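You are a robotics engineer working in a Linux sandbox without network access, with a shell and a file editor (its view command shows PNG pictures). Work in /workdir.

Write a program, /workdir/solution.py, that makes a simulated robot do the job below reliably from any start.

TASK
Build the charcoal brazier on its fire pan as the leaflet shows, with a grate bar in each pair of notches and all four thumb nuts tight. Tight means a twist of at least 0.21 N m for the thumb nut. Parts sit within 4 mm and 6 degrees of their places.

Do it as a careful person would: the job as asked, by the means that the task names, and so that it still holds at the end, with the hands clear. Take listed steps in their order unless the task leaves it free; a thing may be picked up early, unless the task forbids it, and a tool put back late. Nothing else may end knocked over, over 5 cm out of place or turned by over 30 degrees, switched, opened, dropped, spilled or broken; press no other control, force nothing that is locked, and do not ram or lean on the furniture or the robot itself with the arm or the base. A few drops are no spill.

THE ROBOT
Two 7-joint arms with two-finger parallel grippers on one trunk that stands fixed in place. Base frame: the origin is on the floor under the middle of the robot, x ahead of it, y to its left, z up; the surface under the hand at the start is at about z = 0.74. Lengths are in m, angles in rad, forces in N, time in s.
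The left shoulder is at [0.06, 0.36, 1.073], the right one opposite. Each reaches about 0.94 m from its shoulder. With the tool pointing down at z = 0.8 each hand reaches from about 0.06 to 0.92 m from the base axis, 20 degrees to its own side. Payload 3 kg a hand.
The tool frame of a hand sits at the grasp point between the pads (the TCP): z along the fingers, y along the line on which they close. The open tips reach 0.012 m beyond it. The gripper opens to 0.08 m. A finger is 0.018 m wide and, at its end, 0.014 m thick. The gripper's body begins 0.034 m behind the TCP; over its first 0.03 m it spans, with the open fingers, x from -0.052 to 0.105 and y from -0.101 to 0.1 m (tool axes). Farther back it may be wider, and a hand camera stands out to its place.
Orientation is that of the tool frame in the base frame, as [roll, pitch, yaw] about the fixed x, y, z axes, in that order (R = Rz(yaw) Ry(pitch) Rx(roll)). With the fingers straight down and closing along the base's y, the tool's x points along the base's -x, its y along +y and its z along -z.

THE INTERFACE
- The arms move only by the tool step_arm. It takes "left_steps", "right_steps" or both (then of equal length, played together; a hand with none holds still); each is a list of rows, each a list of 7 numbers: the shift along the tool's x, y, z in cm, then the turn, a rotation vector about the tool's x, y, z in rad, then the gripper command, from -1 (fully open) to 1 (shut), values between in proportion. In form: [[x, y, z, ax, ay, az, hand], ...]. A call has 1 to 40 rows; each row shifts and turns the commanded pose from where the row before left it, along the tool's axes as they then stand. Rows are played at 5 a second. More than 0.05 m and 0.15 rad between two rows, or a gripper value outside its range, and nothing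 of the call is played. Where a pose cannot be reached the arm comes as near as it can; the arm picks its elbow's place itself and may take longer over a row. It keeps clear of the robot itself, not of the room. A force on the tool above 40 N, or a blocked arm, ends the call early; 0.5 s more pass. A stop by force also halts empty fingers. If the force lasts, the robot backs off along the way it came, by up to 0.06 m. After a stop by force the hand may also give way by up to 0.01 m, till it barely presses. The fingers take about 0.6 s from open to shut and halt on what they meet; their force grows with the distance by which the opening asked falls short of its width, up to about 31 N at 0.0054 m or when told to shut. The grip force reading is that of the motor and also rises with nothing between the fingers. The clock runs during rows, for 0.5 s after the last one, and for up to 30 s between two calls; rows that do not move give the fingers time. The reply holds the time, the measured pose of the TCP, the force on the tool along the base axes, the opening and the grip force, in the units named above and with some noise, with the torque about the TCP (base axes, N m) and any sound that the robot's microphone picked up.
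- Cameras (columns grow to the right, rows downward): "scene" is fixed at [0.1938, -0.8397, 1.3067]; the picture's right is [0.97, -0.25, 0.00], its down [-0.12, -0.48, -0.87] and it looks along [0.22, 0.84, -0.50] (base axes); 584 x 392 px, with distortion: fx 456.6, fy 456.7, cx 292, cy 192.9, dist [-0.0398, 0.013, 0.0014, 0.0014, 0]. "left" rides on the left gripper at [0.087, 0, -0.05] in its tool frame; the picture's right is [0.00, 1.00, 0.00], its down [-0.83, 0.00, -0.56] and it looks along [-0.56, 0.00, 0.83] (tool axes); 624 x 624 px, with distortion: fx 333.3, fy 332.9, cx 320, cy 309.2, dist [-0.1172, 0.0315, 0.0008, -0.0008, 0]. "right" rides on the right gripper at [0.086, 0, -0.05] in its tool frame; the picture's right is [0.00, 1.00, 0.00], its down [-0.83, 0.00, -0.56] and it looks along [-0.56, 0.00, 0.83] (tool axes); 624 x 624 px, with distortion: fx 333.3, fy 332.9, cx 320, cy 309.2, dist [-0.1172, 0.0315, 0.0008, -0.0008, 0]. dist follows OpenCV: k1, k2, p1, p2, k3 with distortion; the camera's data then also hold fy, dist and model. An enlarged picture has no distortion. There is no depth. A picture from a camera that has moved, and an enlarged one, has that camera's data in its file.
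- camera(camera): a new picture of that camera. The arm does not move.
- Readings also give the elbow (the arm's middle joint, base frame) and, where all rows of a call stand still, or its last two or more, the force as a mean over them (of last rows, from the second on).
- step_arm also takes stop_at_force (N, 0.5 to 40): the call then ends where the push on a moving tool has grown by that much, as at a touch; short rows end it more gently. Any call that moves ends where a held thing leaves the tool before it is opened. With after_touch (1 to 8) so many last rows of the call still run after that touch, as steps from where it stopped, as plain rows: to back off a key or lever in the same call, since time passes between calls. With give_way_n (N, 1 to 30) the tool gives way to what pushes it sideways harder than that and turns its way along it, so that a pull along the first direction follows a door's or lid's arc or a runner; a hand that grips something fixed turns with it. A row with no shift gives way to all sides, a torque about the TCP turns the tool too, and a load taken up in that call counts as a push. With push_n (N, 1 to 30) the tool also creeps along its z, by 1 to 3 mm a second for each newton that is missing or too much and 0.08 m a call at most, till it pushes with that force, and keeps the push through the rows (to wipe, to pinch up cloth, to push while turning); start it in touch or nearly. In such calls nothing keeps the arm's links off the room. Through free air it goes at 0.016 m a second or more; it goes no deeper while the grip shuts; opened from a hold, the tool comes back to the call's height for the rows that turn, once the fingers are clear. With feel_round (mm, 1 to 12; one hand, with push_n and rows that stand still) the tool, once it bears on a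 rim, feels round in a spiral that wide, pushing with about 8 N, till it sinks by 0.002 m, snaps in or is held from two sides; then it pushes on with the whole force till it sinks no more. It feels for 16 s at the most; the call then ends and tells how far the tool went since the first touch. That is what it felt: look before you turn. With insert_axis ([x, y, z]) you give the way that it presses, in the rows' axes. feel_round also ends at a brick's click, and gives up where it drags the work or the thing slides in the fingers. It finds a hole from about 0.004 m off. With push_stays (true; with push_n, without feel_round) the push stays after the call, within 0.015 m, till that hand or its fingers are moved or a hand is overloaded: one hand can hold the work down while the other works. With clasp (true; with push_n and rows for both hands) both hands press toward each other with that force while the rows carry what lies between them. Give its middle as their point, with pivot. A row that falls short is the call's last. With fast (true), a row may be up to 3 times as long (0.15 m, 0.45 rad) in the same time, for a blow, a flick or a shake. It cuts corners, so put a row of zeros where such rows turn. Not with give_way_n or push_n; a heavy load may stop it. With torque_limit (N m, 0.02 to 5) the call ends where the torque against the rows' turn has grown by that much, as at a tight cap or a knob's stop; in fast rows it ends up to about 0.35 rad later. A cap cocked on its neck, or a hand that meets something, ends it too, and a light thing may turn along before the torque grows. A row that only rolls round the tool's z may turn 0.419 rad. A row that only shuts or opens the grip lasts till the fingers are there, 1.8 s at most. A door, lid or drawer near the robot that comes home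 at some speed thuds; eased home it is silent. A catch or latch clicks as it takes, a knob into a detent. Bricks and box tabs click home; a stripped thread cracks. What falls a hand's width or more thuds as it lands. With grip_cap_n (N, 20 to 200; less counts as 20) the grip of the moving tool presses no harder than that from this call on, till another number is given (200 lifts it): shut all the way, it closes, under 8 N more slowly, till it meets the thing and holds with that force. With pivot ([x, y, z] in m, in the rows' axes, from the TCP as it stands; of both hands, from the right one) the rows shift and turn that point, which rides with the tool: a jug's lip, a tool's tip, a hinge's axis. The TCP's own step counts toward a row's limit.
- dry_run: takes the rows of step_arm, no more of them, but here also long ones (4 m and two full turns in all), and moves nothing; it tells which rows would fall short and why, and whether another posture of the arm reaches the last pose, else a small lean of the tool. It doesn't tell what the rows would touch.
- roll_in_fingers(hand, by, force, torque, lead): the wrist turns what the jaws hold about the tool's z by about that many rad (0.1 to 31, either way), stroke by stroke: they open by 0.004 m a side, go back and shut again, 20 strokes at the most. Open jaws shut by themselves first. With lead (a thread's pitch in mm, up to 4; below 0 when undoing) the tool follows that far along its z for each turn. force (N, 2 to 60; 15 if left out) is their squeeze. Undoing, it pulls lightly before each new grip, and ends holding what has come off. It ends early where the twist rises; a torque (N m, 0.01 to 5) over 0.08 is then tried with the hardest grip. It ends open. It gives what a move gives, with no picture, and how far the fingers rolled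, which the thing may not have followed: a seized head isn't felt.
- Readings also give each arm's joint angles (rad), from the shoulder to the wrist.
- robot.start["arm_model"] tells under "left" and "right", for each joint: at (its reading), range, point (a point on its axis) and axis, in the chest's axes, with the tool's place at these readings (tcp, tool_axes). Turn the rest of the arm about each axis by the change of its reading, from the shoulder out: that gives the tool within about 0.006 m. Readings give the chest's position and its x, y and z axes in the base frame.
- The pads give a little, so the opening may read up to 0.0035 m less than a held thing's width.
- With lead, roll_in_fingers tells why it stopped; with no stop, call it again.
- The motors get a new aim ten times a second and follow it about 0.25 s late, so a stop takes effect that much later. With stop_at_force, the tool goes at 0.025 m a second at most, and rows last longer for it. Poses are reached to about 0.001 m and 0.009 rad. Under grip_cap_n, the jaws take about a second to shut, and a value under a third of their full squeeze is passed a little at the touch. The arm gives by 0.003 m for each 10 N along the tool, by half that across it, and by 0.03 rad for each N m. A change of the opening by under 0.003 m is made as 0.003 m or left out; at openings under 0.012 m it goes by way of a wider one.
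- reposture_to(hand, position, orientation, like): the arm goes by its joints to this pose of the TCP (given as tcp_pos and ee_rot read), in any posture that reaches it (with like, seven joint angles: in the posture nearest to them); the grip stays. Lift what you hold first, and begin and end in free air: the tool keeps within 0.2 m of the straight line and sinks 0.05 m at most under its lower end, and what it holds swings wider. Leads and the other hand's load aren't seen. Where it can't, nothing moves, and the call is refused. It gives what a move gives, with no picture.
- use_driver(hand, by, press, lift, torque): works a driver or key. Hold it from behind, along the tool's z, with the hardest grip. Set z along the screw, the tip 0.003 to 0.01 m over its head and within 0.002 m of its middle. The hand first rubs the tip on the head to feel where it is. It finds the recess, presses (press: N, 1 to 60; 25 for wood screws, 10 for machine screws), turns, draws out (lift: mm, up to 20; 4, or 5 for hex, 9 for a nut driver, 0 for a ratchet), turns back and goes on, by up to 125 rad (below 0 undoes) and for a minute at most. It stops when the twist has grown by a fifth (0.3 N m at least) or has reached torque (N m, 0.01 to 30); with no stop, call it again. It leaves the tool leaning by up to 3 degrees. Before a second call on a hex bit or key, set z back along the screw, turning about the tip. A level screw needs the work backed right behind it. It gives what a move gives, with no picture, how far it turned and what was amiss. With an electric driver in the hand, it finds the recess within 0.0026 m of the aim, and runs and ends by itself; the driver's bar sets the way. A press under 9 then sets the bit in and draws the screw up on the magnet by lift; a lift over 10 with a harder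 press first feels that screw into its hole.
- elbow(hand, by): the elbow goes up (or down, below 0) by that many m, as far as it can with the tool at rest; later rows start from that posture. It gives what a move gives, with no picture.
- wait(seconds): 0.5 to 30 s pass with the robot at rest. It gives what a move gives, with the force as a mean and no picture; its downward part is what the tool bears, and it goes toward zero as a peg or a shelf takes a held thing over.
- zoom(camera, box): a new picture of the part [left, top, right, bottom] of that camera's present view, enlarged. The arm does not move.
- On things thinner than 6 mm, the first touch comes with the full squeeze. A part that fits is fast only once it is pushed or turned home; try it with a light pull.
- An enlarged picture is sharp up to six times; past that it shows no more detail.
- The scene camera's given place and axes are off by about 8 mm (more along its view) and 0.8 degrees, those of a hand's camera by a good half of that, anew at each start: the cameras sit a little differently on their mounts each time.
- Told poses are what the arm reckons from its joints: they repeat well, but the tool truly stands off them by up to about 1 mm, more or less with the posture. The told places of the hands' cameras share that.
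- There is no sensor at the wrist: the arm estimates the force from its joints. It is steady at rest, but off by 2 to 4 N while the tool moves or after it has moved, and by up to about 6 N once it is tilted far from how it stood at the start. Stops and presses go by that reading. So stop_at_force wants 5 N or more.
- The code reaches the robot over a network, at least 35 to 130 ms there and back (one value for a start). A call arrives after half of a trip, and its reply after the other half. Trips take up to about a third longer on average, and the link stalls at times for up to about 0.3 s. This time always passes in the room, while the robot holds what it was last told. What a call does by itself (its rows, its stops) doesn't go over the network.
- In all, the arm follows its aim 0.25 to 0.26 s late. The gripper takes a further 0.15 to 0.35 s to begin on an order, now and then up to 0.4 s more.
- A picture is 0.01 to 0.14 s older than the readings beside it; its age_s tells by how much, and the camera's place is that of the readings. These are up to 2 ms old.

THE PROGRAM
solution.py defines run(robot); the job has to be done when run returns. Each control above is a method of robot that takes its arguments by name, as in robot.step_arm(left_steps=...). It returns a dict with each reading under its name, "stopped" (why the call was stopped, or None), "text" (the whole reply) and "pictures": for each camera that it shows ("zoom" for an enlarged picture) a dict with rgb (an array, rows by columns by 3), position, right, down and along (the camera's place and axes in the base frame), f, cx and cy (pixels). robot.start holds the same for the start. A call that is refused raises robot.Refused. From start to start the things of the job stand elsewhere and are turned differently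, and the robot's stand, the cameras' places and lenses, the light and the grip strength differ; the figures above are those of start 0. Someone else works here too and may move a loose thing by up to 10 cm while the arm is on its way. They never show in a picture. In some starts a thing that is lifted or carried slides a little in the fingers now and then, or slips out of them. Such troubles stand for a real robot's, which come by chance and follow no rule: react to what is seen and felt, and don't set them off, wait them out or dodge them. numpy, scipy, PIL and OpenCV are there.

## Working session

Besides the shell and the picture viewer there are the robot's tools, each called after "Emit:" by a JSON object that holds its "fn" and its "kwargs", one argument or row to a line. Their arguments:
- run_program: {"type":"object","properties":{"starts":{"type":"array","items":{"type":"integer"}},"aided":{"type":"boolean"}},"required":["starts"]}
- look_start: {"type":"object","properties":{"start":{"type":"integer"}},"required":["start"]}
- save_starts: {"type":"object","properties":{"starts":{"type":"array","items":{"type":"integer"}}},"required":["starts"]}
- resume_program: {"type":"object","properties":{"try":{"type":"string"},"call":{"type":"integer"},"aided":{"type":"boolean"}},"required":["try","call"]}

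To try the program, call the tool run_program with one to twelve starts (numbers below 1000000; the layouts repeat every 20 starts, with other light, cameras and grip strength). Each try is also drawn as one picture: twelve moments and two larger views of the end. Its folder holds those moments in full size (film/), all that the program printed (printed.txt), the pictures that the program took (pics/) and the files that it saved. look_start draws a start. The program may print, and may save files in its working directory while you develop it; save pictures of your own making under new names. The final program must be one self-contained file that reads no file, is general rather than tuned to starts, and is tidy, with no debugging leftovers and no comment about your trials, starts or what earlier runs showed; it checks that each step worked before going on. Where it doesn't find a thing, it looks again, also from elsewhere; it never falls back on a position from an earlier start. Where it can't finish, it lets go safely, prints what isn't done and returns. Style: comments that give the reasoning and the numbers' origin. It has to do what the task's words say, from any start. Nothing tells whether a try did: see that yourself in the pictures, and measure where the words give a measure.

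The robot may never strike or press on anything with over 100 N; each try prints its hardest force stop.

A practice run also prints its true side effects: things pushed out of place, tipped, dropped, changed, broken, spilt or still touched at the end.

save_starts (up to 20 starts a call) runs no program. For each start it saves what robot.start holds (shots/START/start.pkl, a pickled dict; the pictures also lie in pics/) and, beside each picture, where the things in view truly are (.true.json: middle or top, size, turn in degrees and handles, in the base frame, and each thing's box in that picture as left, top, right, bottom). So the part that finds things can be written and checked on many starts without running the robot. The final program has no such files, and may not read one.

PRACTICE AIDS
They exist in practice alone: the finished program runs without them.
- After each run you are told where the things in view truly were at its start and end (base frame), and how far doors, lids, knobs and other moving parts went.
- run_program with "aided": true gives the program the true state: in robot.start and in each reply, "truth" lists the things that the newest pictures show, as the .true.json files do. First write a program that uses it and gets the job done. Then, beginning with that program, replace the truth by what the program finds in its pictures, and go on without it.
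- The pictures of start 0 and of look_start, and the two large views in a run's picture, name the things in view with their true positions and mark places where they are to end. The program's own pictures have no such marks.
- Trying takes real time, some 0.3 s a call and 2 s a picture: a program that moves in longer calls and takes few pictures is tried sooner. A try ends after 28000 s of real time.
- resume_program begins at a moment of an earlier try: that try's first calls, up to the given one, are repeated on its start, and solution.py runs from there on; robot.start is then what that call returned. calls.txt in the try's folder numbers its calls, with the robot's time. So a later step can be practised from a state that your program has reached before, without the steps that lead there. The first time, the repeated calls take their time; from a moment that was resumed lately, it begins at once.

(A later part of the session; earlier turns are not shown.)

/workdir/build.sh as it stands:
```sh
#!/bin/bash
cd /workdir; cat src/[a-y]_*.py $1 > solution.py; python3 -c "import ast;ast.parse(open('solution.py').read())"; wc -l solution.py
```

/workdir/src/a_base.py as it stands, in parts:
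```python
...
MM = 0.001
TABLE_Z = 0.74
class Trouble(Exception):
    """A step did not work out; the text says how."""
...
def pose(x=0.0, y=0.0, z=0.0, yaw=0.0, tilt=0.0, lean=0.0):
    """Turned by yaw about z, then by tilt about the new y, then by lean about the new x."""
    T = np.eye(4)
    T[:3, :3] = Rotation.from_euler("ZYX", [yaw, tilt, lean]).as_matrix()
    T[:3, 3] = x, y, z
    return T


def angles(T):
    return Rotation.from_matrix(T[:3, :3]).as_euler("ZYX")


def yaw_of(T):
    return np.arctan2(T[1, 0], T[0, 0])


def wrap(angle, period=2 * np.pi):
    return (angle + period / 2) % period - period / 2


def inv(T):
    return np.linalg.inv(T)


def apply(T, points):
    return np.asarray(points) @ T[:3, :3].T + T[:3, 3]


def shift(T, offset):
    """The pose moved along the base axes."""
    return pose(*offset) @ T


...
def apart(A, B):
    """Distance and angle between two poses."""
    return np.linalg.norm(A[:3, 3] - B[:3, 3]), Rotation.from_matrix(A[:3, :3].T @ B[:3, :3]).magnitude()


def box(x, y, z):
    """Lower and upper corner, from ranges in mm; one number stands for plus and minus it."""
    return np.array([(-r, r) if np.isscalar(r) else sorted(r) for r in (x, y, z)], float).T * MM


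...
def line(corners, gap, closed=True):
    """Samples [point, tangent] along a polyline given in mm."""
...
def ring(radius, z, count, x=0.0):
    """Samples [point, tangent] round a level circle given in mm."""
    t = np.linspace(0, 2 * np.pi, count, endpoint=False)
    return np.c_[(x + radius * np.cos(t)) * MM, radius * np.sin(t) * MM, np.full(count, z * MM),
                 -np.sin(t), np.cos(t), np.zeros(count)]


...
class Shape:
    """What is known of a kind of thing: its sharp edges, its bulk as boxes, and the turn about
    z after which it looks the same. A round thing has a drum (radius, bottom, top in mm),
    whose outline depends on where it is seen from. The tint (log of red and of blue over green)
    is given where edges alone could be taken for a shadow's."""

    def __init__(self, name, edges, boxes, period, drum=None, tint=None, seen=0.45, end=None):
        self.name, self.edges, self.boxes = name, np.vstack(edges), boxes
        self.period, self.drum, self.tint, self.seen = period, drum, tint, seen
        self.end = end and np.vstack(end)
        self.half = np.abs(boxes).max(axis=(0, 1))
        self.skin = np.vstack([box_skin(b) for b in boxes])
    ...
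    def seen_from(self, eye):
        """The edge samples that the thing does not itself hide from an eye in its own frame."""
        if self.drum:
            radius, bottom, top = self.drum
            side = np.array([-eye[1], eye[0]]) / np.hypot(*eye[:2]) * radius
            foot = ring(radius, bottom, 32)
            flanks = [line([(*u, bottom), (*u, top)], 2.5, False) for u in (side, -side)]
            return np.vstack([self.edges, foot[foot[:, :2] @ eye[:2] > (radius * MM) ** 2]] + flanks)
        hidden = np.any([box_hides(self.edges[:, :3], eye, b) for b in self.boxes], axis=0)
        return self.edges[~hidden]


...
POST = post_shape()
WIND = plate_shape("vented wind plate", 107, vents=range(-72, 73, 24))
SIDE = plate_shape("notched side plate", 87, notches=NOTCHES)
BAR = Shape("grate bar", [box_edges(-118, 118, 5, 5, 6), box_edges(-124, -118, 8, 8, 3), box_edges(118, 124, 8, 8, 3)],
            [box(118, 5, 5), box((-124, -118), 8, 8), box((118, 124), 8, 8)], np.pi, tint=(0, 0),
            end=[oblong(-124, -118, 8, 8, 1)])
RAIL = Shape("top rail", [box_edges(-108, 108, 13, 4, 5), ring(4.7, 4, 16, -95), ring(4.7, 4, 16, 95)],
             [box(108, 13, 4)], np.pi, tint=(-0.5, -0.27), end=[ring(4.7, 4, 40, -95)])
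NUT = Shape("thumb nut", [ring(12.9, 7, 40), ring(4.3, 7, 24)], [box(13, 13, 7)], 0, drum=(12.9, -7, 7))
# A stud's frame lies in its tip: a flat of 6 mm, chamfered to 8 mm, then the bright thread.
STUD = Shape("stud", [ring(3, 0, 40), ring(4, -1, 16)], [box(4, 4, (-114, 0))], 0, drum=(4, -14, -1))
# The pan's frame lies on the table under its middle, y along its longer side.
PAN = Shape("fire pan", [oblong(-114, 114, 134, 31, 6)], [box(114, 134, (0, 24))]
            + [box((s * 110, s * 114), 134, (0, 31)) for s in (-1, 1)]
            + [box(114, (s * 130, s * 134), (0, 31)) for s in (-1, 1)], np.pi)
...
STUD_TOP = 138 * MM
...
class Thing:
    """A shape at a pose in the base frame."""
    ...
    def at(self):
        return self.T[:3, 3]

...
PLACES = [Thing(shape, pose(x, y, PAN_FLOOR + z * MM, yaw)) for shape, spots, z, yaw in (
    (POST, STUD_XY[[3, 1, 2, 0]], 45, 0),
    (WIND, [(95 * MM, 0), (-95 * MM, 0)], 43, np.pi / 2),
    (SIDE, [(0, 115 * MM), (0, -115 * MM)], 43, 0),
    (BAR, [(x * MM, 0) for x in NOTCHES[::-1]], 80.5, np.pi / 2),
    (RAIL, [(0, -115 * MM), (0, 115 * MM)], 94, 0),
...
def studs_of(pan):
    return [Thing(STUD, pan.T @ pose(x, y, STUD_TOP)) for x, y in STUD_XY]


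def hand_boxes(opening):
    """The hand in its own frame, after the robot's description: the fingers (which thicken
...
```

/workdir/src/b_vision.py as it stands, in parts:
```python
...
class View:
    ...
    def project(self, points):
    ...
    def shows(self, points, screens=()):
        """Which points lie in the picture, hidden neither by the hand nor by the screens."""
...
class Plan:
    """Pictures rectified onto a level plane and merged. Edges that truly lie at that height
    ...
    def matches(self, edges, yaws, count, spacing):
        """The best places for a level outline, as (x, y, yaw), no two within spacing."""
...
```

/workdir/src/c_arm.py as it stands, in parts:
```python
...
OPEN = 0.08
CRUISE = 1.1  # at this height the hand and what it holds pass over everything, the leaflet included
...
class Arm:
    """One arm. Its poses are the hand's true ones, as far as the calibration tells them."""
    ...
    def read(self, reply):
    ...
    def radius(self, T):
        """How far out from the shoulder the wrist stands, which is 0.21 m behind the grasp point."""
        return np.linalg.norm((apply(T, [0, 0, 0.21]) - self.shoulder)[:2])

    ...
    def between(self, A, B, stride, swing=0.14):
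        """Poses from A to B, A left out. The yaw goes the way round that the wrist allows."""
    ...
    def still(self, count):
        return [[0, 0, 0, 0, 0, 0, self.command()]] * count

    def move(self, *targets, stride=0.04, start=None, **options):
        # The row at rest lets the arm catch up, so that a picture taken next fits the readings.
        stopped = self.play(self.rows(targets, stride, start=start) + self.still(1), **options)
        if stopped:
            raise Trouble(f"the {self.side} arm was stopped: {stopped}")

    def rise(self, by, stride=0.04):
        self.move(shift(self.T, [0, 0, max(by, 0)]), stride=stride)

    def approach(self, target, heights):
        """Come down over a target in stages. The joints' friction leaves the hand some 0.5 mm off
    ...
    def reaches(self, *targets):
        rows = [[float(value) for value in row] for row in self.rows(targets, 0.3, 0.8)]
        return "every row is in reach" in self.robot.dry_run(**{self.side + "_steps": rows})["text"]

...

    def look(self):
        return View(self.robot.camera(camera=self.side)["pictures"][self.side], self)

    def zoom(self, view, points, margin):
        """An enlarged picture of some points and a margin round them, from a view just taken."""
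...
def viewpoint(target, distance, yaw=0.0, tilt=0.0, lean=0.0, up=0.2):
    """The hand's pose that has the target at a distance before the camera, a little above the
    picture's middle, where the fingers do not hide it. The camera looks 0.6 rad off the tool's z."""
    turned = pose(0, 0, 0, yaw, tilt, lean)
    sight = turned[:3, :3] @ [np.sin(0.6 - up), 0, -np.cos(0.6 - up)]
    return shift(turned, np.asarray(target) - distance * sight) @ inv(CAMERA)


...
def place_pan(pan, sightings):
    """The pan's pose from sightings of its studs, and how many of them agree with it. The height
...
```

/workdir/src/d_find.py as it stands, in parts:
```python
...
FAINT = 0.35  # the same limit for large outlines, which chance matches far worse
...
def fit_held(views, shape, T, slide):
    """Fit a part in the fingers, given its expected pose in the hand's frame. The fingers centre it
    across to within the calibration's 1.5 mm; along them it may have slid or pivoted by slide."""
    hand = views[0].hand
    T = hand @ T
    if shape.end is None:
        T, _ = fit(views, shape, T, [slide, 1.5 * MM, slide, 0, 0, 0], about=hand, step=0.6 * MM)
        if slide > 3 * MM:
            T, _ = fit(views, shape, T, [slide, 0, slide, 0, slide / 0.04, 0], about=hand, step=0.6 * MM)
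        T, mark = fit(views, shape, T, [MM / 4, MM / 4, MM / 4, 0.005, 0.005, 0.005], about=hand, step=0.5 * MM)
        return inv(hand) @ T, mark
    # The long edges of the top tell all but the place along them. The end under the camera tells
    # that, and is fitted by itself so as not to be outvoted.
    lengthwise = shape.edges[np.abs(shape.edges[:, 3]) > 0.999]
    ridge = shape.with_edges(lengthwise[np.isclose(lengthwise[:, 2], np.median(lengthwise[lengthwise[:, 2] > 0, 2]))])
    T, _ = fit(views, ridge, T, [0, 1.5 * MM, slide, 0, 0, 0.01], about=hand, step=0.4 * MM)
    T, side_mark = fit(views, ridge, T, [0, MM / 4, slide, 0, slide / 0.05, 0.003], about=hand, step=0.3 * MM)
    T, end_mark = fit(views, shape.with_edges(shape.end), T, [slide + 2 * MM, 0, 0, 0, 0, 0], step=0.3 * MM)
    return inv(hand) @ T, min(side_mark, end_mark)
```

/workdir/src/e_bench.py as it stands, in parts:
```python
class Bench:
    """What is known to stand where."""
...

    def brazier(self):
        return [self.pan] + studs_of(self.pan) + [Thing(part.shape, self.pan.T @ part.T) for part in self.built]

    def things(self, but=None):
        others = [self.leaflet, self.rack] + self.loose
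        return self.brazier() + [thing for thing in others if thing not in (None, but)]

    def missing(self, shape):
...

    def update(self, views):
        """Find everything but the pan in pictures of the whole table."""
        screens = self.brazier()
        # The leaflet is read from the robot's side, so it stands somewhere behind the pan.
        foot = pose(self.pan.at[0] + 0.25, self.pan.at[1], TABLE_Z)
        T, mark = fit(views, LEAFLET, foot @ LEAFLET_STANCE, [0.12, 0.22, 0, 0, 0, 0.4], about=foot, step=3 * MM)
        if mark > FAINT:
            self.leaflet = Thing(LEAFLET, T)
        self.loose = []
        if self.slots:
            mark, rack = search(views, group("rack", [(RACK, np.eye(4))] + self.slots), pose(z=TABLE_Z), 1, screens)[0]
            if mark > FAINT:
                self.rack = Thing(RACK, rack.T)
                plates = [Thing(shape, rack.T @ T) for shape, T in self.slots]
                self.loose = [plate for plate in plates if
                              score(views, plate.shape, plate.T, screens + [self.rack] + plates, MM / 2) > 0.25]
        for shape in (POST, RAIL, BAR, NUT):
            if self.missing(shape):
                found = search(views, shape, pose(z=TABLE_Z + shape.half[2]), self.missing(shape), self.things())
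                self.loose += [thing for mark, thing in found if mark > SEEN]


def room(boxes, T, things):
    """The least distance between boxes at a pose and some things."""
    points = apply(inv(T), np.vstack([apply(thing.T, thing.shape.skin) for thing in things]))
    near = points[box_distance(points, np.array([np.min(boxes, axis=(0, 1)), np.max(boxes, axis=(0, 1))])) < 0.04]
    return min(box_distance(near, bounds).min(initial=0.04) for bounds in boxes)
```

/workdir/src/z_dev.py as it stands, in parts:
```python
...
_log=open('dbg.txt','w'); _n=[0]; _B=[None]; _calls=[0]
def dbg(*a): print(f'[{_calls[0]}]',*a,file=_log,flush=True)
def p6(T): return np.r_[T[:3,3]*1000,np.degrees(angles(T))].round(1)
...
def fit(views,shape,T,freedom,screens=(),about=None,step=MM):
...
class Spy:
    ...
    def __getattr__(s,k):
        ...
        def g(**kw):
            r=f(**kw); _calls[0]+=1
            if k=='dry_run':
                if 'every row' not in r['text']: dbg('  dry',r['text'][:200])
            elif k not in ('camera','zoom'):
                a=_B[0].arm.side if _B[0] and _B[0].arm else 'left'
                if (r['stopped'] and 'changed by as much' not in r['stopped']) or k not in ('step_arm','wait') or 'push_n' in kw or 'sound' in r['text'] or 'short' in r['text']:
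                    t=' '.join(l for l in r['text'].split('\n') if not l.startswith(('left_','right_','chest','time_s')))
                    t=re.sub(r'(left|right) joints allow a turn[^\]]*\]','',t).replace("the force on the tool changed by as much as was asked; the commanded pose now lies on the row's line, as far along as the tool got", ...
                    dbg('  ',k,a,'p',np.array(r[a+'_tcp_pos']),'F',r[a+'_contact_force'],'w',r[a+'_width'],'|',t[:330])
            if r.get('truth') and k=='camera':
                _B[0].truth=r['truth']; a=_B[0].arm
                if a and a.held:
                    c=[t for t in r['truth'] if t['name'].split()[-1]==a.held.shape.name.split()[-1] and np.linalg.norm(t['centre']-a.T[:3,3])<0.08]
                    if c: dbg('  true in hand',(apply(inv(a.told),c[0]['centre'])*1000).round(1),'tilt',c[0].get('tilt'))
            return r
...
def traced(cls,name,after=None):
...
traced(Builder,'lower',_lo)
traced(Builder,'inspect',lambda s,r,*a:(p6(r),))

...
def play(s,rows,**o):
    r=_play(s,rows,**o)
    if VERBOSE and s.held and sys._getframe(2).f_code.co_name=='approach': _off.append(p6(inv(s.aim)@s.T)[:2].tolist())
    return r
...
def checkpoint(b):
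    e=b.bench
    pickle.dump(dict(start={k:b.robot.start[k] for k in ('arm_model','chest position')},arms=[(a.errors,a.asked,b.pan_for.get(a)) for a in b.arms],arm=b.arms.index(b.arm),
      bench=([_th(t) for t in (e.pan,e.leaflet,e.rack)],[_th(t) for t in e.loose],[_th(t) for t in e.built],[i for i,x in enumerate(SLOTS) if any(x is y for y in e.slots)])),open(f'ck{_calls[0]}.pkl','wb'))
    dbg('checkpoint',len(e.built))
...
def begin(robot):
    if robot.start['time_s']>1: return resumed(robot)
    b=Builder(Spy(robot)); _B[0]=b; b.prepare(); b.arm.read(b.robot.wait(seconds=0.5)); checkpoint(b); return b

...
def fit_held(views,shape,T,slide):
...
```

```bash
cd /workdir; python3 - <<'E'
s=open('src/a_base.py').read()
s=s.replace('''A round thing has a drum (radius, bottom, top in mm),
    whose outline depends on where it is seen from.''','''A round thing has a drum (radius and height of its foot,
    then of its top, in mm), whose outline depends on where it is seen from.''')
s=s.replace('''            radius, bottom, top = self.drum
            side = np.array([-eye[1], eye[0]]) / np.hypot(*eye[:2]) * radius
            foot = ring(radius, bottom, 32)
            flanks = [line([(*u, bottom), (*u, top)], 2.5, False) for u in (side, -side)]
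''','''            radius, bottom, top_radius, top = self.drum
            side = np.array([-eye[1], eye[0]]) / np.hypot(*eye[:2])
            foot = ring(radius, bottom, 32)
            flanks = [line([(*u * radius, bottom), (*u * top_radius, top)], 2.5, False) for u in (side, -side)]
''')
s=s.replace('''NUT = Shape("thumb nut", [ring(12.9, 7, 40), ring(4.3, 7, 24)], [box(13, 13, 7)], 0, drum=(12.9, -7, 7))''',
'''# A nut's knurled head is a cone, which hides the collar that it stands on.
NUT = Shape("thumb nut", [ring(12.9, 7, 40), ring(4.3, 7, 24)], [box(14, 14, 7)], 0, drum=(13.8, -2.3, 12.9, 7))''')
s=s.replace("drum=(4, -14, -1)","drum=(4, -14, 4, -1)")
open('src/a_base.py','w').write(s)

s=open('src/d_find.py').read()
s=s.replace('''        T, mark = fit(views, shape, T, [MM / 4, MM / 4, MM / 4, 0.005, 0.005, 0.005], about=hand, step=0.5 * MM)
''','''        freedom = [MM / 4, MM / 4, MM / 4, 0.005, 0.005, 0.005 if shape.period else 0]
        T, mark = fit(views, shape, T, freedom, about=hand, step=0.5 * MM)
''')
open('src/d_find.py','w').write(s)

s=open('src/e_bench.py').read()
s=s.replace('''    def brazier(self):
        return [self.pan] + studs_of(self.pan) + [Thing(part.shape, self.pan.T @ part.T) for part in self.built]

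    def things(self, but=None):
        others = [self.leaflet, self.rack] + self.loose
        return self.brazier() + [thing for thing in others if thing not in (None, but)]
''','''    def brazier(self, finished=False):
        parts = PLACES if finished else self.built
        return [self.pan] + studs_of(self.pan) + [Thing(part.shape, self.pan.T @ part.T) for part in parts]

    def things(self, but=None, finished=False):
        others = [self.leaflet, self.rack] + self.loose
        return self.brazier(finished) + [thing for thing in others if thing not in (None, but)]
''')
open('src/e_bench.py','w').write(s)
E
cat > src/f_build.py <<'E'


# ---------------------------------------------------------------- building

class Handling:
    """How a kind of part is taken and set, in mm: its width between the fingers, the grasp point's
    place along and above its middle, and how far above its seat it first meets the brazier."""

    def __init__(self, width, along, above, entry):
        self.width, self.entry, self.opening = width * MM, entry * MM, (width + 16) * MM
        self.grasp = pose(along * MM, 0, above * MM)


# Posts and plates are taken 5 mm under their tops, so that the hand stays above the stud tips;
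# flat parts with the fingertips 2 mm above the table. Long parts are taken so far off their
# middle that one end lies under the camera, which can then tell where they sit in the fingers.
HANDLING = {POST: Handling(26, 0, 40, 114), WIND: Handling(2.5, -16, 38, 90), SIDE: Handling(2.5, 0, 38, 90),
            BAR: Handling(10, -35, 6, 14), RAIL: Handling(26, -14, 10, 24), NUT: Handling(27.5, 0, 7, 16)}
THREAD = 9 * MM  # a nut drops onto its stud till it stands this high above the rail
PITCH = 1.25 * MM  # of an M8 thread
TWIST = 0.3  # N m; the task's 0.21 and the 0.09 by which the wrist's reading scatters
TRIES = 6  # for each part


def turns(shape):
    """The turns about z after which a part looks the same; for a round one, a choice of them."""
    return [pose(yaw=yaw) for yaw in np.arange(0, 2 * np.pi - 1e-6, shape.period or np.pi / 8)]


def rough_grasps(shape):
    """Grasps that will do to move a part about, the surest first. Tilted further, the hand would
    meet the part or the table; it is raised by as much as the corner of a fingertip dips."""
    spots = (0, 35, -35, 70, -70) if shape in (BAR, RAIL) else (0,)
    return [turn @ pose(along * MM, 0, HANDLING[shape].grasp[2, 3] + abs(tilt) * 6 * MM, 0, tilt)
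            for along in spots for tilt in (0, 0.3, -0.2, 0.55) for turn in turns(shape)]


def misplacement(part, place):
    """Distance and angle of a part from its place."""
    turn = yaw_of(inv(place.T) @ part.T)
    spare = turn - wrap(turn, part.shape.period) if part.shape.period else turn
    return apart(place.T @ pose(yaw=spare), part.T)


class Builder:
    def __init__(self, robot):
        self.robot = robot
        self.arms = [Arm(robot, "left"), Arm(robot, "right")]
        self.arm = None  # the one at work
        self.bench = Bench()
        self.pan_for = {}  # each arm has its own idea of the pan's place, up to 2 mm from the other's
        self.origin = None  # where the part in hand was taken from

    # ------------------------------------------------------------ getting about

    def use(self, arm):
        """Only one arm is over the table at a time; the other waits high up at its side."""
        if self.arm not in (None, arm):
            self.park(self.arm)
        self.arm = arm
        if arm in self.pan_for:
            self.bench.pan.T = self.pan_for[arm]

    def park(self, arm):
        arm.rise(CRUISE - arm.T[2, 3])
        arm.move(pose(0.38, arm.sign * 0.58, CRUISE))

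    def travel(self, target):
        """Up, across and down, no higher than is needed to pass everything by 20 mm."""
        arm, things = self.arm, self.bench.things()
        boxes = hand_boxes(arm.opening)
        if arm.held:
            skin = apply(arm.held.T, arm.held.shape.skin)
            boxes.append(np.array([skin.min(axis=0), skin.max(axis=0)]))
        for height in np.r_[np.arange(max(arm.T[2, 3], target[2, 3]), CRUISE, 0.02), CRUISE]:
            ends = [shift(T, [0, 0, max(0, height - T[2, 3])]) for T in (arm.T, target)]
            if all(room(boxes, T, things) > 0.02 for T in arm.between(*ends, 0.03)):
                break
        arm.move(*ends, target)

    def can_visit(self, arm, *spots):
        """Whether the arm can come down on these poses one after the other."""
        self.use(arm)
        path = [shift(arm.T, [0, 0, max(0, 0.95 - arm.T[2, 3])])]
        for spot in spots:
            above = shift(spot, [0, 0, 0.15])
            path += [above, spot, above]
        return arm.reaches(*path)

    # ------------------------------------------------------------ looking round

    def find_pan(self):
        arm = self.arm
        arm.rise(CRUISE - arm.T[2, 3])
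        for x, y in ((0.45, 0.08), (0.5, -0.05), (0.5, 0.2)):
            arm.move(viewpoint((x, y, TABLE_Z), 0.48, tilt=0.2))
            views = [arm.look()]
            plan = Plan(views, TABLE_Z + 31 * MM, (0.15, -0.3), (0.8, 0.5), 3 * MM)
            x, y, yaw = plan.matches(PAN.edges, np.radians(np.arange(-90, 90, 2)), 1, (0.05, 0.05))[0]
            T, mark = fit(views, PAN, pose(x, y, TABLE_Z, yaw), [6 * MM, 6 * MM, 15 * MM, 0, 0, 0.03], step=2 * MM)
            if mark > FAINT:
                self.bench.pan = Thing(PAN, pose(T[0, 3], T[1, 3], TABLE_Z, yaw_of(T)))
                self.pan_for = dict.fromkeys(self.arms, self.bench.pan.T)
                return
        raise Trouble("the fire pan was not found")

    def sight_stud(self, view, index, reach):
        """An enlarged picture of a stud's tip and the tip's pixel in it, or None."""
        stud = studs_of(self.bench.pan)[index]
        if not view.shows(stud.at):
            return None
        close = self.arm.zoom(view, stud.at, 0.02)
        T, mark = fit([close], STUD, stud.T, [reach, reach, 0, 0, 0, 0], self.bench.brazier()[5:], step=0.4 * MM)
        return (close, index, close.project(T[:3, 3])) if mark > 0.4 else None

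    def calibrate(self):
        """Look at the stud tips from far and near and with the hand turned all ways."""
        arm, pan, sightings = self.arm, self.bench.pan, []
        arm.errors = np.zeros(14)
        quarter = -arm.sign * np.pi / 2
        stations = [(None, yaw * quarter, tilt) for yaw, tilt in ((0, 0.35), (1, 0.35), (2, 0.35), (1, -0.1), (0, -0.1))]
        stations += [(index, yaw * quarter, 0) for index, yaw in ((0, 0), (1, 1), (3, 2), (2, 1))]
        for index, yaw, tilt in stations:
            if index is None:
                station = viewpoint(pan.at + [0, 0, STUD_TOP], 0.27, yaw, tilt)
            else:
                station = viewpoint(studs_of(pan)[index].at, 0.14, yaw, tilt, up=0.05)
            if arm.radius(station) < 0.32 or not arm.reaches(station):
                continue
            arm.move(station)
            view = arm.look()
            # The camera's given place may be 16 mm off at this range until two stations have corrected it.
            seen = [self.sight_stud(view, i, 16 * MM if len(sightings) < 8 else 8 * MM)
                    for i in (range(4) if index is None else [index])]
            sightings += filter(None, seen)
            if sightings:
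                misfit = calibrate(arm, pan, sightings)
        if len(sightings) < 12 or np.median(misfit) > 0.6 * MM:
            raise Trouble(f"the {arm.side} camera could not be calibrated")
        self.pan_for = dict.fromkeys(self.arms, pan.T) | ({} if arm is self.arms[0] else {self.arms[0]: self.pan_for[self.arms[0]]})

    def overview(self):
        """Four steep pictures that cover the arm's half of the table."""
        arm, views = self.arm, []
        arm.asked = OPEN
        arm.rise(CRUISE - arm.T[2, 3])
        for x, y in ((0.66, 0.15), (0.43, 0.15), (0.43, 0.45), (0.66, 0.45)):
            arm.move(pose(x, 0.06 + arm.sign * y, CRUISE, 0, 0.33))
            views.append(arm.look())
        return views

    def prepare(self):
        for arm in self.arms[::-1]:
            arm.move(pose(*arm.T[:2, 3], CRUISE))
            self.use(arm)
        self.find_pan()
        views = []
        for arm in self.arms:
            self.use(arm)
            self.calibrate()
            views += self.overview()
        self.bench.update(views)

    def survey(self):
        views = []
        for arm in sorted(self.arms, key=lambda arm: arm is not self.arm):
            self.use(arm)
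            views += self.overview()
        self.bench.update(views)

    def relocate(self, part, reach):
        """Measure a resting part again from where the hand stands."""
        view = self.arm.look()
        views = [self.arm.zoom(view, apply(part.T, part.shape.edges[:, :3]), reach)] if part.shape.half[0] < 0.05 else [view]
        place = pose(*part.at, yaw_of(part.T))
        turn = min(0.15, reach / part.shape.half[0]) if part.shape.period else 0
        T, mark = fit(views, part.shape, part.T, [reach, reach, 0, 0, 0, turn], self.bench.things(but=part), about=place)
        if mark < part.shape.seen:
            raise Trouble(f"the {part.shape.name} is no longer where it was")
        part.T = T

    def measure_held(self):
        """Where the part sits in the fingers."""
        arm, held = self.arm, self.arm.held
        view = arm.look()
        expected = pose(held.at[0], 0, held.at[2])
        if held.shape.end is None:
            spots = [apply(expected, held.shape.edges[:, :3])]
        else:
            top = held.at[2] + held.shape.half[2]
            spots = [apply(expected, held.shape.end[:, :3]), [[-0.03, 0, top], [0.06, 0, top]]]
        views = [arm.zoom(view, apply(view.hand, points), 8 * MM) for points in spots]
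        T, mark = max((fit_held(views, held.shape, expected, slide) for slide in (2 * MM, 8 * MM)), key=lambda pair: pair[1])
        if mark < 0.3:
            raise Trouble(f"the {held.shape.name} sits askew in the fingers")
        if held.shape.end is not None and abs(T[2, 3] - expected[2, 3]) < 3 * MM and abs(angles(T)[1]) < 0.04:
            near = apply(T, held.shape.end[:, :3]).mean(axis=0) - apply(expected, held.shape.end[:, :3]).mean(axis=0)
            T = pose(expected[0, 3] + near[0], T[1, 3], expected[2, 3], yaw_of(T))
        held.T = T

    def measure_pan(self, yaw):
        """The pan is loose, so its studs are sighted anew before each part goes in."""
        arm, pan = self.arm, self.bench.pan
        self.travel(viewpoint(pan.at + [0, 0, STUD_TOP], 0.27, yaw, up=0.28))
        view = arm.look()
        sightings = list(filter(None, (self.sight_stud(view, index, 4 * MM) for index in range(4))))
        T, agreeing = place_pan(pan, sightings) if sightings else (pan.T, 0)
        if agreeing < 3:
            raise Trouble("the fire pan is no longer where it was")
        pan.T = self.pan_for[arm] = T

    def inspect(self, place):
        """The part that lies at or near a place, in the pan's frame, or None. It is seen from two
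        corners, since a plate seen along its length tells nothing of its height."""
        arm, shape, goal = self.arm, place.shape, self.bench.pan.T @ place.T
        top, views, sides = goal[:3, 3] + [0, 0, shape.half[2]], [], []
        stations = [(viewpoint(top, 0.15 + 0.6 * shape.half[0], yaw_of(goal) + (side + 0.5) * np.pi / 2, tilt), side, tilt)
                    for side in range(4) for tilt in (0, 0.3)]
        arm.asked = OPEN
        for station, side, _ in sorted(stations, key=lambda entry: arm.strain(entry[0]) + entry[2]):
            if len(views) < 2 and side not in sides and arm.reaches(station):
                self.travel(station)
                views.append(arm.zoom(arm.look(), apply(goal, shape.edges[:, :3]), 0.015))
                sides.append(side)
        screens = self.bench.brazier()
        turn = min(0.8, 4 * MM / shape.half[0] + (shape is POST)) if shape.period else 0
        fits = [fit(views, shape, goal, [2 * MM, 2 * MM, 2 * MM, 0, 0, turn], screens, step=0.7 * MM)]
        # A part that did not go home stands higher, a long one with one end or with both.
        slope = 12 * MM / shape.half[0] if shape.end is not None else 0
        fits.append(fit(views, shape, shift(goal, [0, 0, 8 * MM]), [4 * MM, 3 * MM, 8 * MM, 0, slope, turn / 2], screens, step=0.7 * MM))
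        T, mark = max(fits, key=lambda pair: pair[1])
        return Thing(shape, inv(self.bench.pan.T) @ T) if mark > shape.seen else None

    # ------------------------------------------------------------ taking and setting

    def take(self, part, grasp):
        arm, how = self.arm, HANDLING[part.shape]
        arm.asked = how.opening
        self.travel(shift(part.T @ grasp, [0, 0, 0.13]))
        self.relocate(part, 8 * MM)
        arm.move(shift(part.T @ grasp, [0, 0, 0.035]))
        self.relocate(part, 3 * MM)
        arm.approach(part.T @ grasp, [0.025, 0])
        arm.grip(0)
        # The pads give, so the opening reads up to 3.5 mm less than the width.
        if not max(how.width - 4 * MM, MM / 2) < arm.opening < how.width + 2 * MM:
            arm.grip(how.opening)
            raise Trouble(f"the {part.shape.name} did not come between the fingers")
        arm.held, arm.gripped = Thing(part.shape, inv(arm.T) @ part.T), arm.opening
        if part in self.bench.loose:
            self.bench.loose.remove(part)
            self.origin = part.T
        arm.rise(0.025, stride=0.01)

    def lower(self, seat, entry, start=None):
        """Lower the hand to a seat, slowly where the part enters and where it lands. Returns how
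        far above the seat it came to rest."""
        arm, rows = self.arm, []
        last = arm.T if start is None else start
        for height, stride in ((entry - 20 * MM, 1.5 * MM), (5 * MM, 4 * MM), (-3 * MM, 1.5 * MM)):
            target = shift(seat, [0, 0, max(height, -3 * MM)])
            if target[2, 3] < last[2, 3]:
                rows += arm.rows([target], stride, start=last)
                last = target
        arm.play(rows, stop_at_force=7)
        return arm.T[2, 3] - seat[2, 3]

    def settle(self, seat, entry):
        """Bring the held part down into a seat. Bores and grooves leave some 0.5 mm of play, so
        where it catches on an edge the hand feels round. Returns whether it got there."""
        arm = self.arm
        start = arm.approach(seat, entry + np.array([28, 19, 11, 4]) * MM)
        short = self.lower(seat, entry, start)
        for _ in range(3):
            if short > 2 * MM:
                arm.play(arm.still(5), push_n=8, feel_round=2)
                short = self.lower(seat, 0)
        return short < 2 * MM

    def release(self):
        arm = self.arm
        width, arm.held = arm.gripped, None
        arm.grip(width + 10 * MM)
        arm.rise(0.06, stride=0.02)

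    def set_down(self, T):
        """Set the held part on the table, or a plate back in the rack, by touch."""
        arm, shape = self.arm, self.arm.held.shape
        seat = T @ inv(arm.held.T)
        self.travel(shift(seat, [0, 0, 0.06]))
        if shape in (WIND, SIDE):
            self.settle(seat, 20 * MM)
        else:
            self.lower(seat, 0.04, arm.approach(seat, [0.04]))
        self.release()
        self.bench.loose.append(Thing(shape, T))

    def set_in(self, goal):
        """Bring the held part to a pose in the pan's frame; it is still held afterwards."""
        arm, shape = self.arm, self.arm.held.shape
        rest = THREAD if shape is NUT else 0
        entry = HANDLING[shape].entry - rest
        for _ in range(3):
            self.measure_pan(yaw_of(self.bench.pan.T @ goal))
            target = shift(self.bench.pan.T @ goal, [0, 0, rest])
            self.travel(shift(target @ inv(arm.held.T), [0, 0, entry + 0.04]))
            self.measure_held()
            seat = target @ inv(arm.held.T)
            if room(hand_boxes(arm.opening)[6:], seat, self.bench.brazier()) < MM:
                raise Trouble(f"the {shape.name} has slid too far in the fingers")
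            if self.settle(seat, entry):
                return
            arm.rise(seat[2, 3] + entry + 0.01 - arm.T[2, 3], stride=0.01)
        raise Trouble(f"the {shape.name} does not go into its place")

    # ------------------------------------------------------------ the nuts

    def holds_fast(self):
        """Turn the nut between the fingers with the hardest grip. While it follows, the opening
        stays that of its flats. Once it takes some 0.4 N m, the fingers ride over its corners,
        which lie every 30 degrees and widen the opening by 0.7 mm."""
        arm, openings = self.arm, []
        arm.move(arm.T @ pose(yaw=0.5))
        arm.grip(0)
        for _ in range(12):
            openings.append(arm.opening)
            if openings[-1] - min(openings) > 0.45 * MM:
                break
            arm.play([[0, 0, 0, 0, 0, 0.09, 1]])
        arm.grip(HANDLING[NUT].opening)
        return openings[-1] - min(openings) > 0.45 * MM

    def screw_down(self, height):
        """Run down the nut that is between the fingers, that high above the rail, and tighten it."""
        arm, arm.held = self.arm, None
        to_go = 2 * np.pi * (height + MM) / PITCH
        for _ in range(6):
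            reply = arm.roll(np.clip(to_go, 4, 31), TWIST)
            to_go -= reply["fingers rolled"]
            if (reply["stopped"] or to_go < 4) and self.holds_fast():
                return arm.rise(0.04, stride=0.02)
        raise Trouble("the thumb nut does not come tight")

    def grip_nut(self, nut):
        """Put the open fingers round a nut that is on its stud already."""
        arm, how = self.arm, HANDLING[NUT]
        self.measure_pan(0)
        pick = min((self.bench.pan.T @ nut.T @ turn @ how.grasp for turn in turns(NUT)), key=arm.strain)
        arm.asked = how.opening
        self.travel(shift(pick, [0, 0, 0.04]))
        arm.approach(pick, [0.03, 0.02, 0])

    # ------------------------------------------------------------ choosing, and making room

    def ways(self, part, place, things):
        """The ways to take a part with room for the hand and to set it in its place: (cost, arm, part,
        its pose, the place in the pan's frame), the last two turned as suits the wrist."""
        how, pan, found = HANDLING[part.shape], self.bench.pan.T, []
        for arm in self.arms:
            goal = min((place.T @ turn for turn in turns(part.shape)), key=lambda T: arm.strain(pan @ T @ how.grasp))
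            for turn in turns(part.shape):
                pick = part.T @ turn @ how.grasp
                strain = max(arm.strain(pick), arm.strain(pan @ goal @ how.grasp))
                gap = room(hand_boxes(how.opening), pick, things) if strain < 1 else 0
                if gap > 3 * MM:
                    found.append((strain + 3 * MM / gap + 0.15 * (arm is not self.arm), arm, part, part.T @ turn, goal))
        return found

    def choose(self, parts, place):
        """The easiest of these parts and its goal, with the arm for it at work; or None."""
        grasp = HANDLING[place.shape].grasp
        ways = [way for part in parts for way in self.ways(part, place, self.bench.things(but=part))]
        for _, arm, part, T, goal in sorted(ways, key=lambda way: way[0])[:12]:
            if self.can_visit(arm, T @ grasp, self.bench.pan.T @ goal @ grasp):
                part.T = T
                return part, goal
        return None

    def free_spot(self, part, grasp, place):
        """A pose on the table where the arm can put a part, and from which it can be built in."""
        arm, how, things = self.arm, HANDLING[part.shape], self.bench.things(but=part, finished=True)
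        spots = [pose(x, y, TABLE_Z + part.shape.half[2], yaw) for x in np.arange(0.37, 0.72, 0.03)
                 for y in np.arange(-0.45, 0.52, 0.03) for yaw in np.arange(4) * np.pi / 2]
        bounds = [np.array([-part.shape.half, part.shape.half])]
        for T in sorted(spots, key=lambda T: arm.strain(T @ grasp) + apart(T, part.T)[0]):
            if (arm.strain(T @ grasp) < 0.9 and room(bounds, T, things) > 25 * MM
                    and room(hand_boxes(how.opening), T @ grasp, things) > 10 * MM
                    and any(way[0] < 1.2 for way in self.ways(Thing(part.shape, T), place, things))):
                return T
        return None

    def shunt(self, part, place):
        """Move a part that is cramped, or out of the right arm's reach, to a better spot."""
        things, boxes = self.bench.things(but=part), hand_boxes(HANDLING[part.shape].opening)
        grasps = [grasp for grasp in rough_grasps(part.shape) if room(boxes, part.T @ grasp, things) > 4 * MM]
        for arm in sorted(self.arms, key=lambda arm: arm.strain(part.T)):
            for grasp in [grasp for grasp in grasps if arm.strain(part.T @ grasp) < 1.15][:16]:
                if self.can_visit(arm, part.T @ grasp):
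                    spot = self.free_spot(part, grasp, place)
                    if spot is not None and self.can_visit(arm, part.T @ grasp, spot @ grasp):
                        self.take(part, grasp)
                        self.set_down(spot)
                        return True
        return False

    def rake(self, part):
        """Right at an arm's foot there is no room for the hand across a bar. There the shut fingers
        reach behind one end and draw it out; the bar swings about its other end."""
        things, half = self.bench.things(but=part), part.shape.half
        outward = part.T if part.T[0, 1] > 0 else part.T @ pose(yaw=np.pi)
        arm = min(self.arms, key=lambda arm: arm.radius(part.T))
        for swing, along in itertools.product((0.55, 0.4, 0.25), (90, -90, 65, -65)):
            pivot = outward @ pose(-np.sign(along) * half[0])
            turned = [pivot @ pose(yaw=np.sign(along) * angle) @ inv(pivot) for angle in np.linspace(0, swing, 8)]
            # Tilted by 0.52 rad, the fingertips are 2 mm above the table and 5 mm behind the part.
            start = outward @ pose(along * MM, -half[1] - 10 * MM, 17 * MM - half[2], np.pi / 2, 0.52)
            path = [turn @ start for turn in turned]
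            if (all(room(hand_boxes(0), T, things) > 4 * MM for T in path)
                    and all(room([np.array([-half, half])], turn @ outward, things) > 8 * MM for turn in turned[1:])
                    and self.can_visit(arm, start, path[-1])):
                arm.asked = 30 * MM
                self.travel(shift(start, [0, 0, 0.1]))
                before = part.T
                self.relocate(part, 8 * MM)
                path = [part.T @ inv(before) @ T for T in path]
                arm.asked = 4 * MM
                arm.approach(path[0], [0.03, 0])
                arm.move(*path[1:], stride=5 * MM, stop_at_force=12)
                arm.move(arm.T @ pose(-5 * MM, 0, 0.05), stride=0.02)
                self.survey()
                return True
        return False

    def make_room(self):
        """Move away what the finished walls would keep the hand from."""
        for part in list(self.bench.loose):
            how = HANDLING[part.shape]
            gaps = [room(hand_boxes(how.opening), part.T @ turn @ how.grasp, self.bench.brazier(finished=True))
                    for turn in turns(part.shape)]
            if part.shape in (BAR, RAIL, NUT) and max(gaps) < 6 * MM:
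                self.shunt(part, next(place for place in PLACES if place.shape is part.shape))

    def pick_for(self, place):
        """Choose a loose part for a place, after moving one to where it can be taken if need be."""
        for _ in range(4):
            parts = [part for part in self.bench.loose if part.shape is place.shape]
            choice = self.choose(parts, place)
            if choice:
                return choice
            if place.shape in (WIND, SIDE) or not (any(self.shunt(part, place) for part in parts) or
                                                   any(self.rake(part) for part in parts if part.shape in (BAR, RAIL))):
                break
        raise Trouble(f"no {place.shape.name} was found that can be taken")

    # ------------------------------------------------------------ the job

    def recover(self):
        """Get the hand free and find out anew where everything is."""
        if self.arm.held:
            self.set_down(self.origin)
        self.arm.rise(CRUISE - self.arm.T[2, 3], stride=0.02)
        try:
            self.measure_pan(0)
        except Trouble:
            self.find_pan()
        self.survey()

    def fit_part(self, place, stray):
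        """Set a part in its place: the stray one that lies there badly, else a loose one."""
        if stray and place.shape is NUT:
            self.grip_nut(stray)
            return self.screw_down(stray.at[2] - place.at[2])
        choice = self.choose([Thing(stray.shape, self.bench.pan.T @ stray.T)], place) if stray else self.pick_for(place)
        if not choice:
            raise Trouble(f"the {place.shape.name} lies badly and cannot be taken again")
        part, goal = choice
        self.take(part, HANDLING[part.shape].grasp)
        self.set_in(goal)
        return self.screw_down(THREAD) if place.shape is NUT else self.release()

    def build_in(self, place):
        stray, upset = None, False
        for _ in range(TRIES):
            try:
                if upset:
                    self.recover()
                    stray, upset = self.inspect(place), False
                self.fit_part(place, stray)
                stray = self.inspect(place)
                if stray is None:
                    raise Trouble(f"the {place.shape.name} is not at its place")
                distance, angle = misplacement(stray, place)
                # The task allows 4 mm and 6 degrees; the rest is left for the measurement.
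                if distance < 3 * MM and angle < np.radians(4):
                    return self.bench.note_built(stray, self.origin)
                print(f"The {place.shape.name} is {distance / MM:.1f} mm and {np.degrees(angle):.1f} degrees off.")
            except (Trouble, self.robot.Refused) as trouble:
                print(f"Trying again, as {trouble}.")
                upset = True
        raise Trouble(f"the {place.shape.name} could not be built in")
E
python3 - <<'E'
s=open('/workdir/src/e_bench.py').read()
s=s.replace('''    def update(self, views):''','''    def note_built(self, part, origin):
        self.built.append(part)
        if part.shape in (WIND, SIDE):
            emptied = min(self.slots, key=lambda slot: apart(self.rack.T @ slot[1], origin)[0])
            self.slots = [slot for slot in self.slots if slot is not emptied]

    def update(self, views):''')
open('/workdir/src/e_bench.py','w').write(s)
s=open('/workdir/src/c_arm.py').read()
s=s.replace('''    def look(self):''','''    def roll(self, by, torque):
        """Turn a nut down its thread, stroke by stroke, till it takes that torque; ends open."""
        reply = self.read(self.robot.roll_in_fingers(hand=self.side, by=float(by), force=30, torque=torque, lead=PITCH / MM))
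        self.asked = self.opening
        return reply

    def look(self):''')
open('/workdir/src/c_arm.py','w').write(s)
s=open('/workdir/src/z_dev.py').read()
s=s.replace("traced(Builder,'inspect',lambda s,r,*a:(p6(r),))","""traced(Builder,'inspect',lambda s,r,*a:(r and p6(inv(a[0].T)@r.T),))
traced(Builder,'holds_fast',lambda s,r,*a:(r,))
traced(Builder,'shunt',lambda s,r,*a:(r,a[0].shape.name,p6(a[0].T)))
traced(Builder,'rake',lambda s,r,*a:(r,p6(a[0].T)))
traced(Builder,'set_down',lambda s,r,*a:(p6(a[0]),))
traced(Builder,'set_in')
traced(Builder,'pick_for')
traced(Builder,'find_pan',lambda s,r,*a:(p6(s.bench.pan.T),))""")
s=s.replace("if 'every row' not in r['text']: dbg('  dry',r['text'][:200])","if 'every row' not in r['text']: dbg('  dry',sys._getframe(3).f_code.co_name,re.sub(r' hand would fall short| \\(1 is at the shoulder\\)','',r['text'])[:130])")
s=s.replace("b.prepare(); b.arm","b.prepare(); b.arm")
s+='''
_grip=Arm.grip
def grip(s,o):
    r=_grip(s,o); return r
_print=print
def print(*a,**k):
    if 'file' not in k: dbg('PRINT',*a)
    _print(*a,**k)
'''
s=s.replace("def dbg(*a): print(","_p0=print\ndef dbg(*a): _p0(")
open('/workdir/src/z_dev.py','w').write(s)
E
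cat > src/z_run1.py <<'E'
def run(robot):
    try:
        b=begin(robot)
        if not b.bench.built:
            try: b.make_room()
            except Trouble as e: print('make_room',e); b.recover()
        for place in PLACES[len(b.bench.built):]:
            b.build_in(place); b.arm.read(b.robot.wait(seconds=0.5)); checkpoint(b)
        b.park(b.arm); print('DONE')
    except Trouble as e: print('TROUBLE',e)
    except Exception: print(traceback.format_exc()[-700:])
E
echo "017_start2 593" > resume.txt; ./build.sh "src/z_dev.py src/z_run1.py"
```

```text
1450 solution.py
```

Emit:
{"fn": "resume_program", "kwargs": {
  "try": "017_start2",
  "call": 593,
  "aided": true
}}

```text
start 2: the program ran to its end; ended at 1839 s after 270 calls; force stops 0; side effects: none; picture: runs/021_start2/film.png
truly, at the start (base frame, m): grooved post middle [0.337, -0.088, 0.785], turned -106.0 degrees; grate bar middle [0.35, 0.335, 0.748], turned -92.0 degrees; grooved post middle [0.413, -0.272, 0.785], turned 150.0 degrees; grate bar middle [0.388, 0.31, 0.748], turned -90.0 degrees; grooved post middle [0.41, -0.398, 0.785], turned -93.0 degrees; grate bar middle [0.435, 0.292, 0.748], turned -95.0 degrees; grooved post middle [0.412, -0.331, 0.785], turned -23.0 degrees; grate bar middle [0.497, 0.341, 0.748], turned -93.0 degrees; vented wind plate middle [0.587, -0.276, 0.791], turned -80.0 degrees; notched side plate middle [0.499, -0.292, 0.791], turned -80.0 degrees; top rail middle [0.547, 0.311, 0.744], turned -91.0 degrees; vented wind plate middle [0.632, -0.268, 0.791], turned -80.0 degrees; notched side plate middle [0.543, -0.284, 0.791], turned -80.0 degrees; top rail middle [0.617, 0.414, 0.744], turned -86.0 degrees; thumb nut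 middle [0.787, 0.329, 0.747], turned -12.0 degrees; thumb nut middle [0.531, -0.16, 0.747], turned 148.0 degrees
truly, at the end (base frame, m): grooved post middle [0.404, -0.107, 0.809], turned -180.0 degrees; grate bar middle [0.439, 0.01, 0.845], turned -90.0 degrees; grooved post middle [0.594, 0.125, 0.809], turned -180.0 degrees; grate bar middle [0.48, 0.01, 0.845], turned -90.0 degrees; grooved post middle [0.594, -0.105, 0.809], turned 0.0 degrees; grate bar middle [0.518, 0.009, 0.845], turned -90.0 degrees; grooved post middle [0.403, 0.124, 0.809], turned 1.0 degrees; grate bar middle [0.559, 0.009, 0.845], turned -90.0 degrees; vented wind plate middle [0.404, 0.008, 0.807], turned -90.0 degrees; notched side plate middle [0.5, -0.105, 0.807], turned -179.0 degrees; top rail middle [0.5, -0.106, 0.858], turned -180.0 degrees; vented wind plate middle [0.594, 0.01, 0.807], turned -90.0 degrees; notched side plate middle [0.499, 0.124, 0.807], turned 0.0 degrees; top rail middle [0.499, 0.124, 0.858], turned 0.0 degrees; thumb nut middle [0.593, 0.125, 0.869], turned -11.0 degrees; thumb nut middle [0.594, -0.105, 0.869], turned 105.0 degrees
Trying again, as no thumb nut was found that can be taken.
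Trying again, as no thumb nut was found that can be taken.
DONE
```

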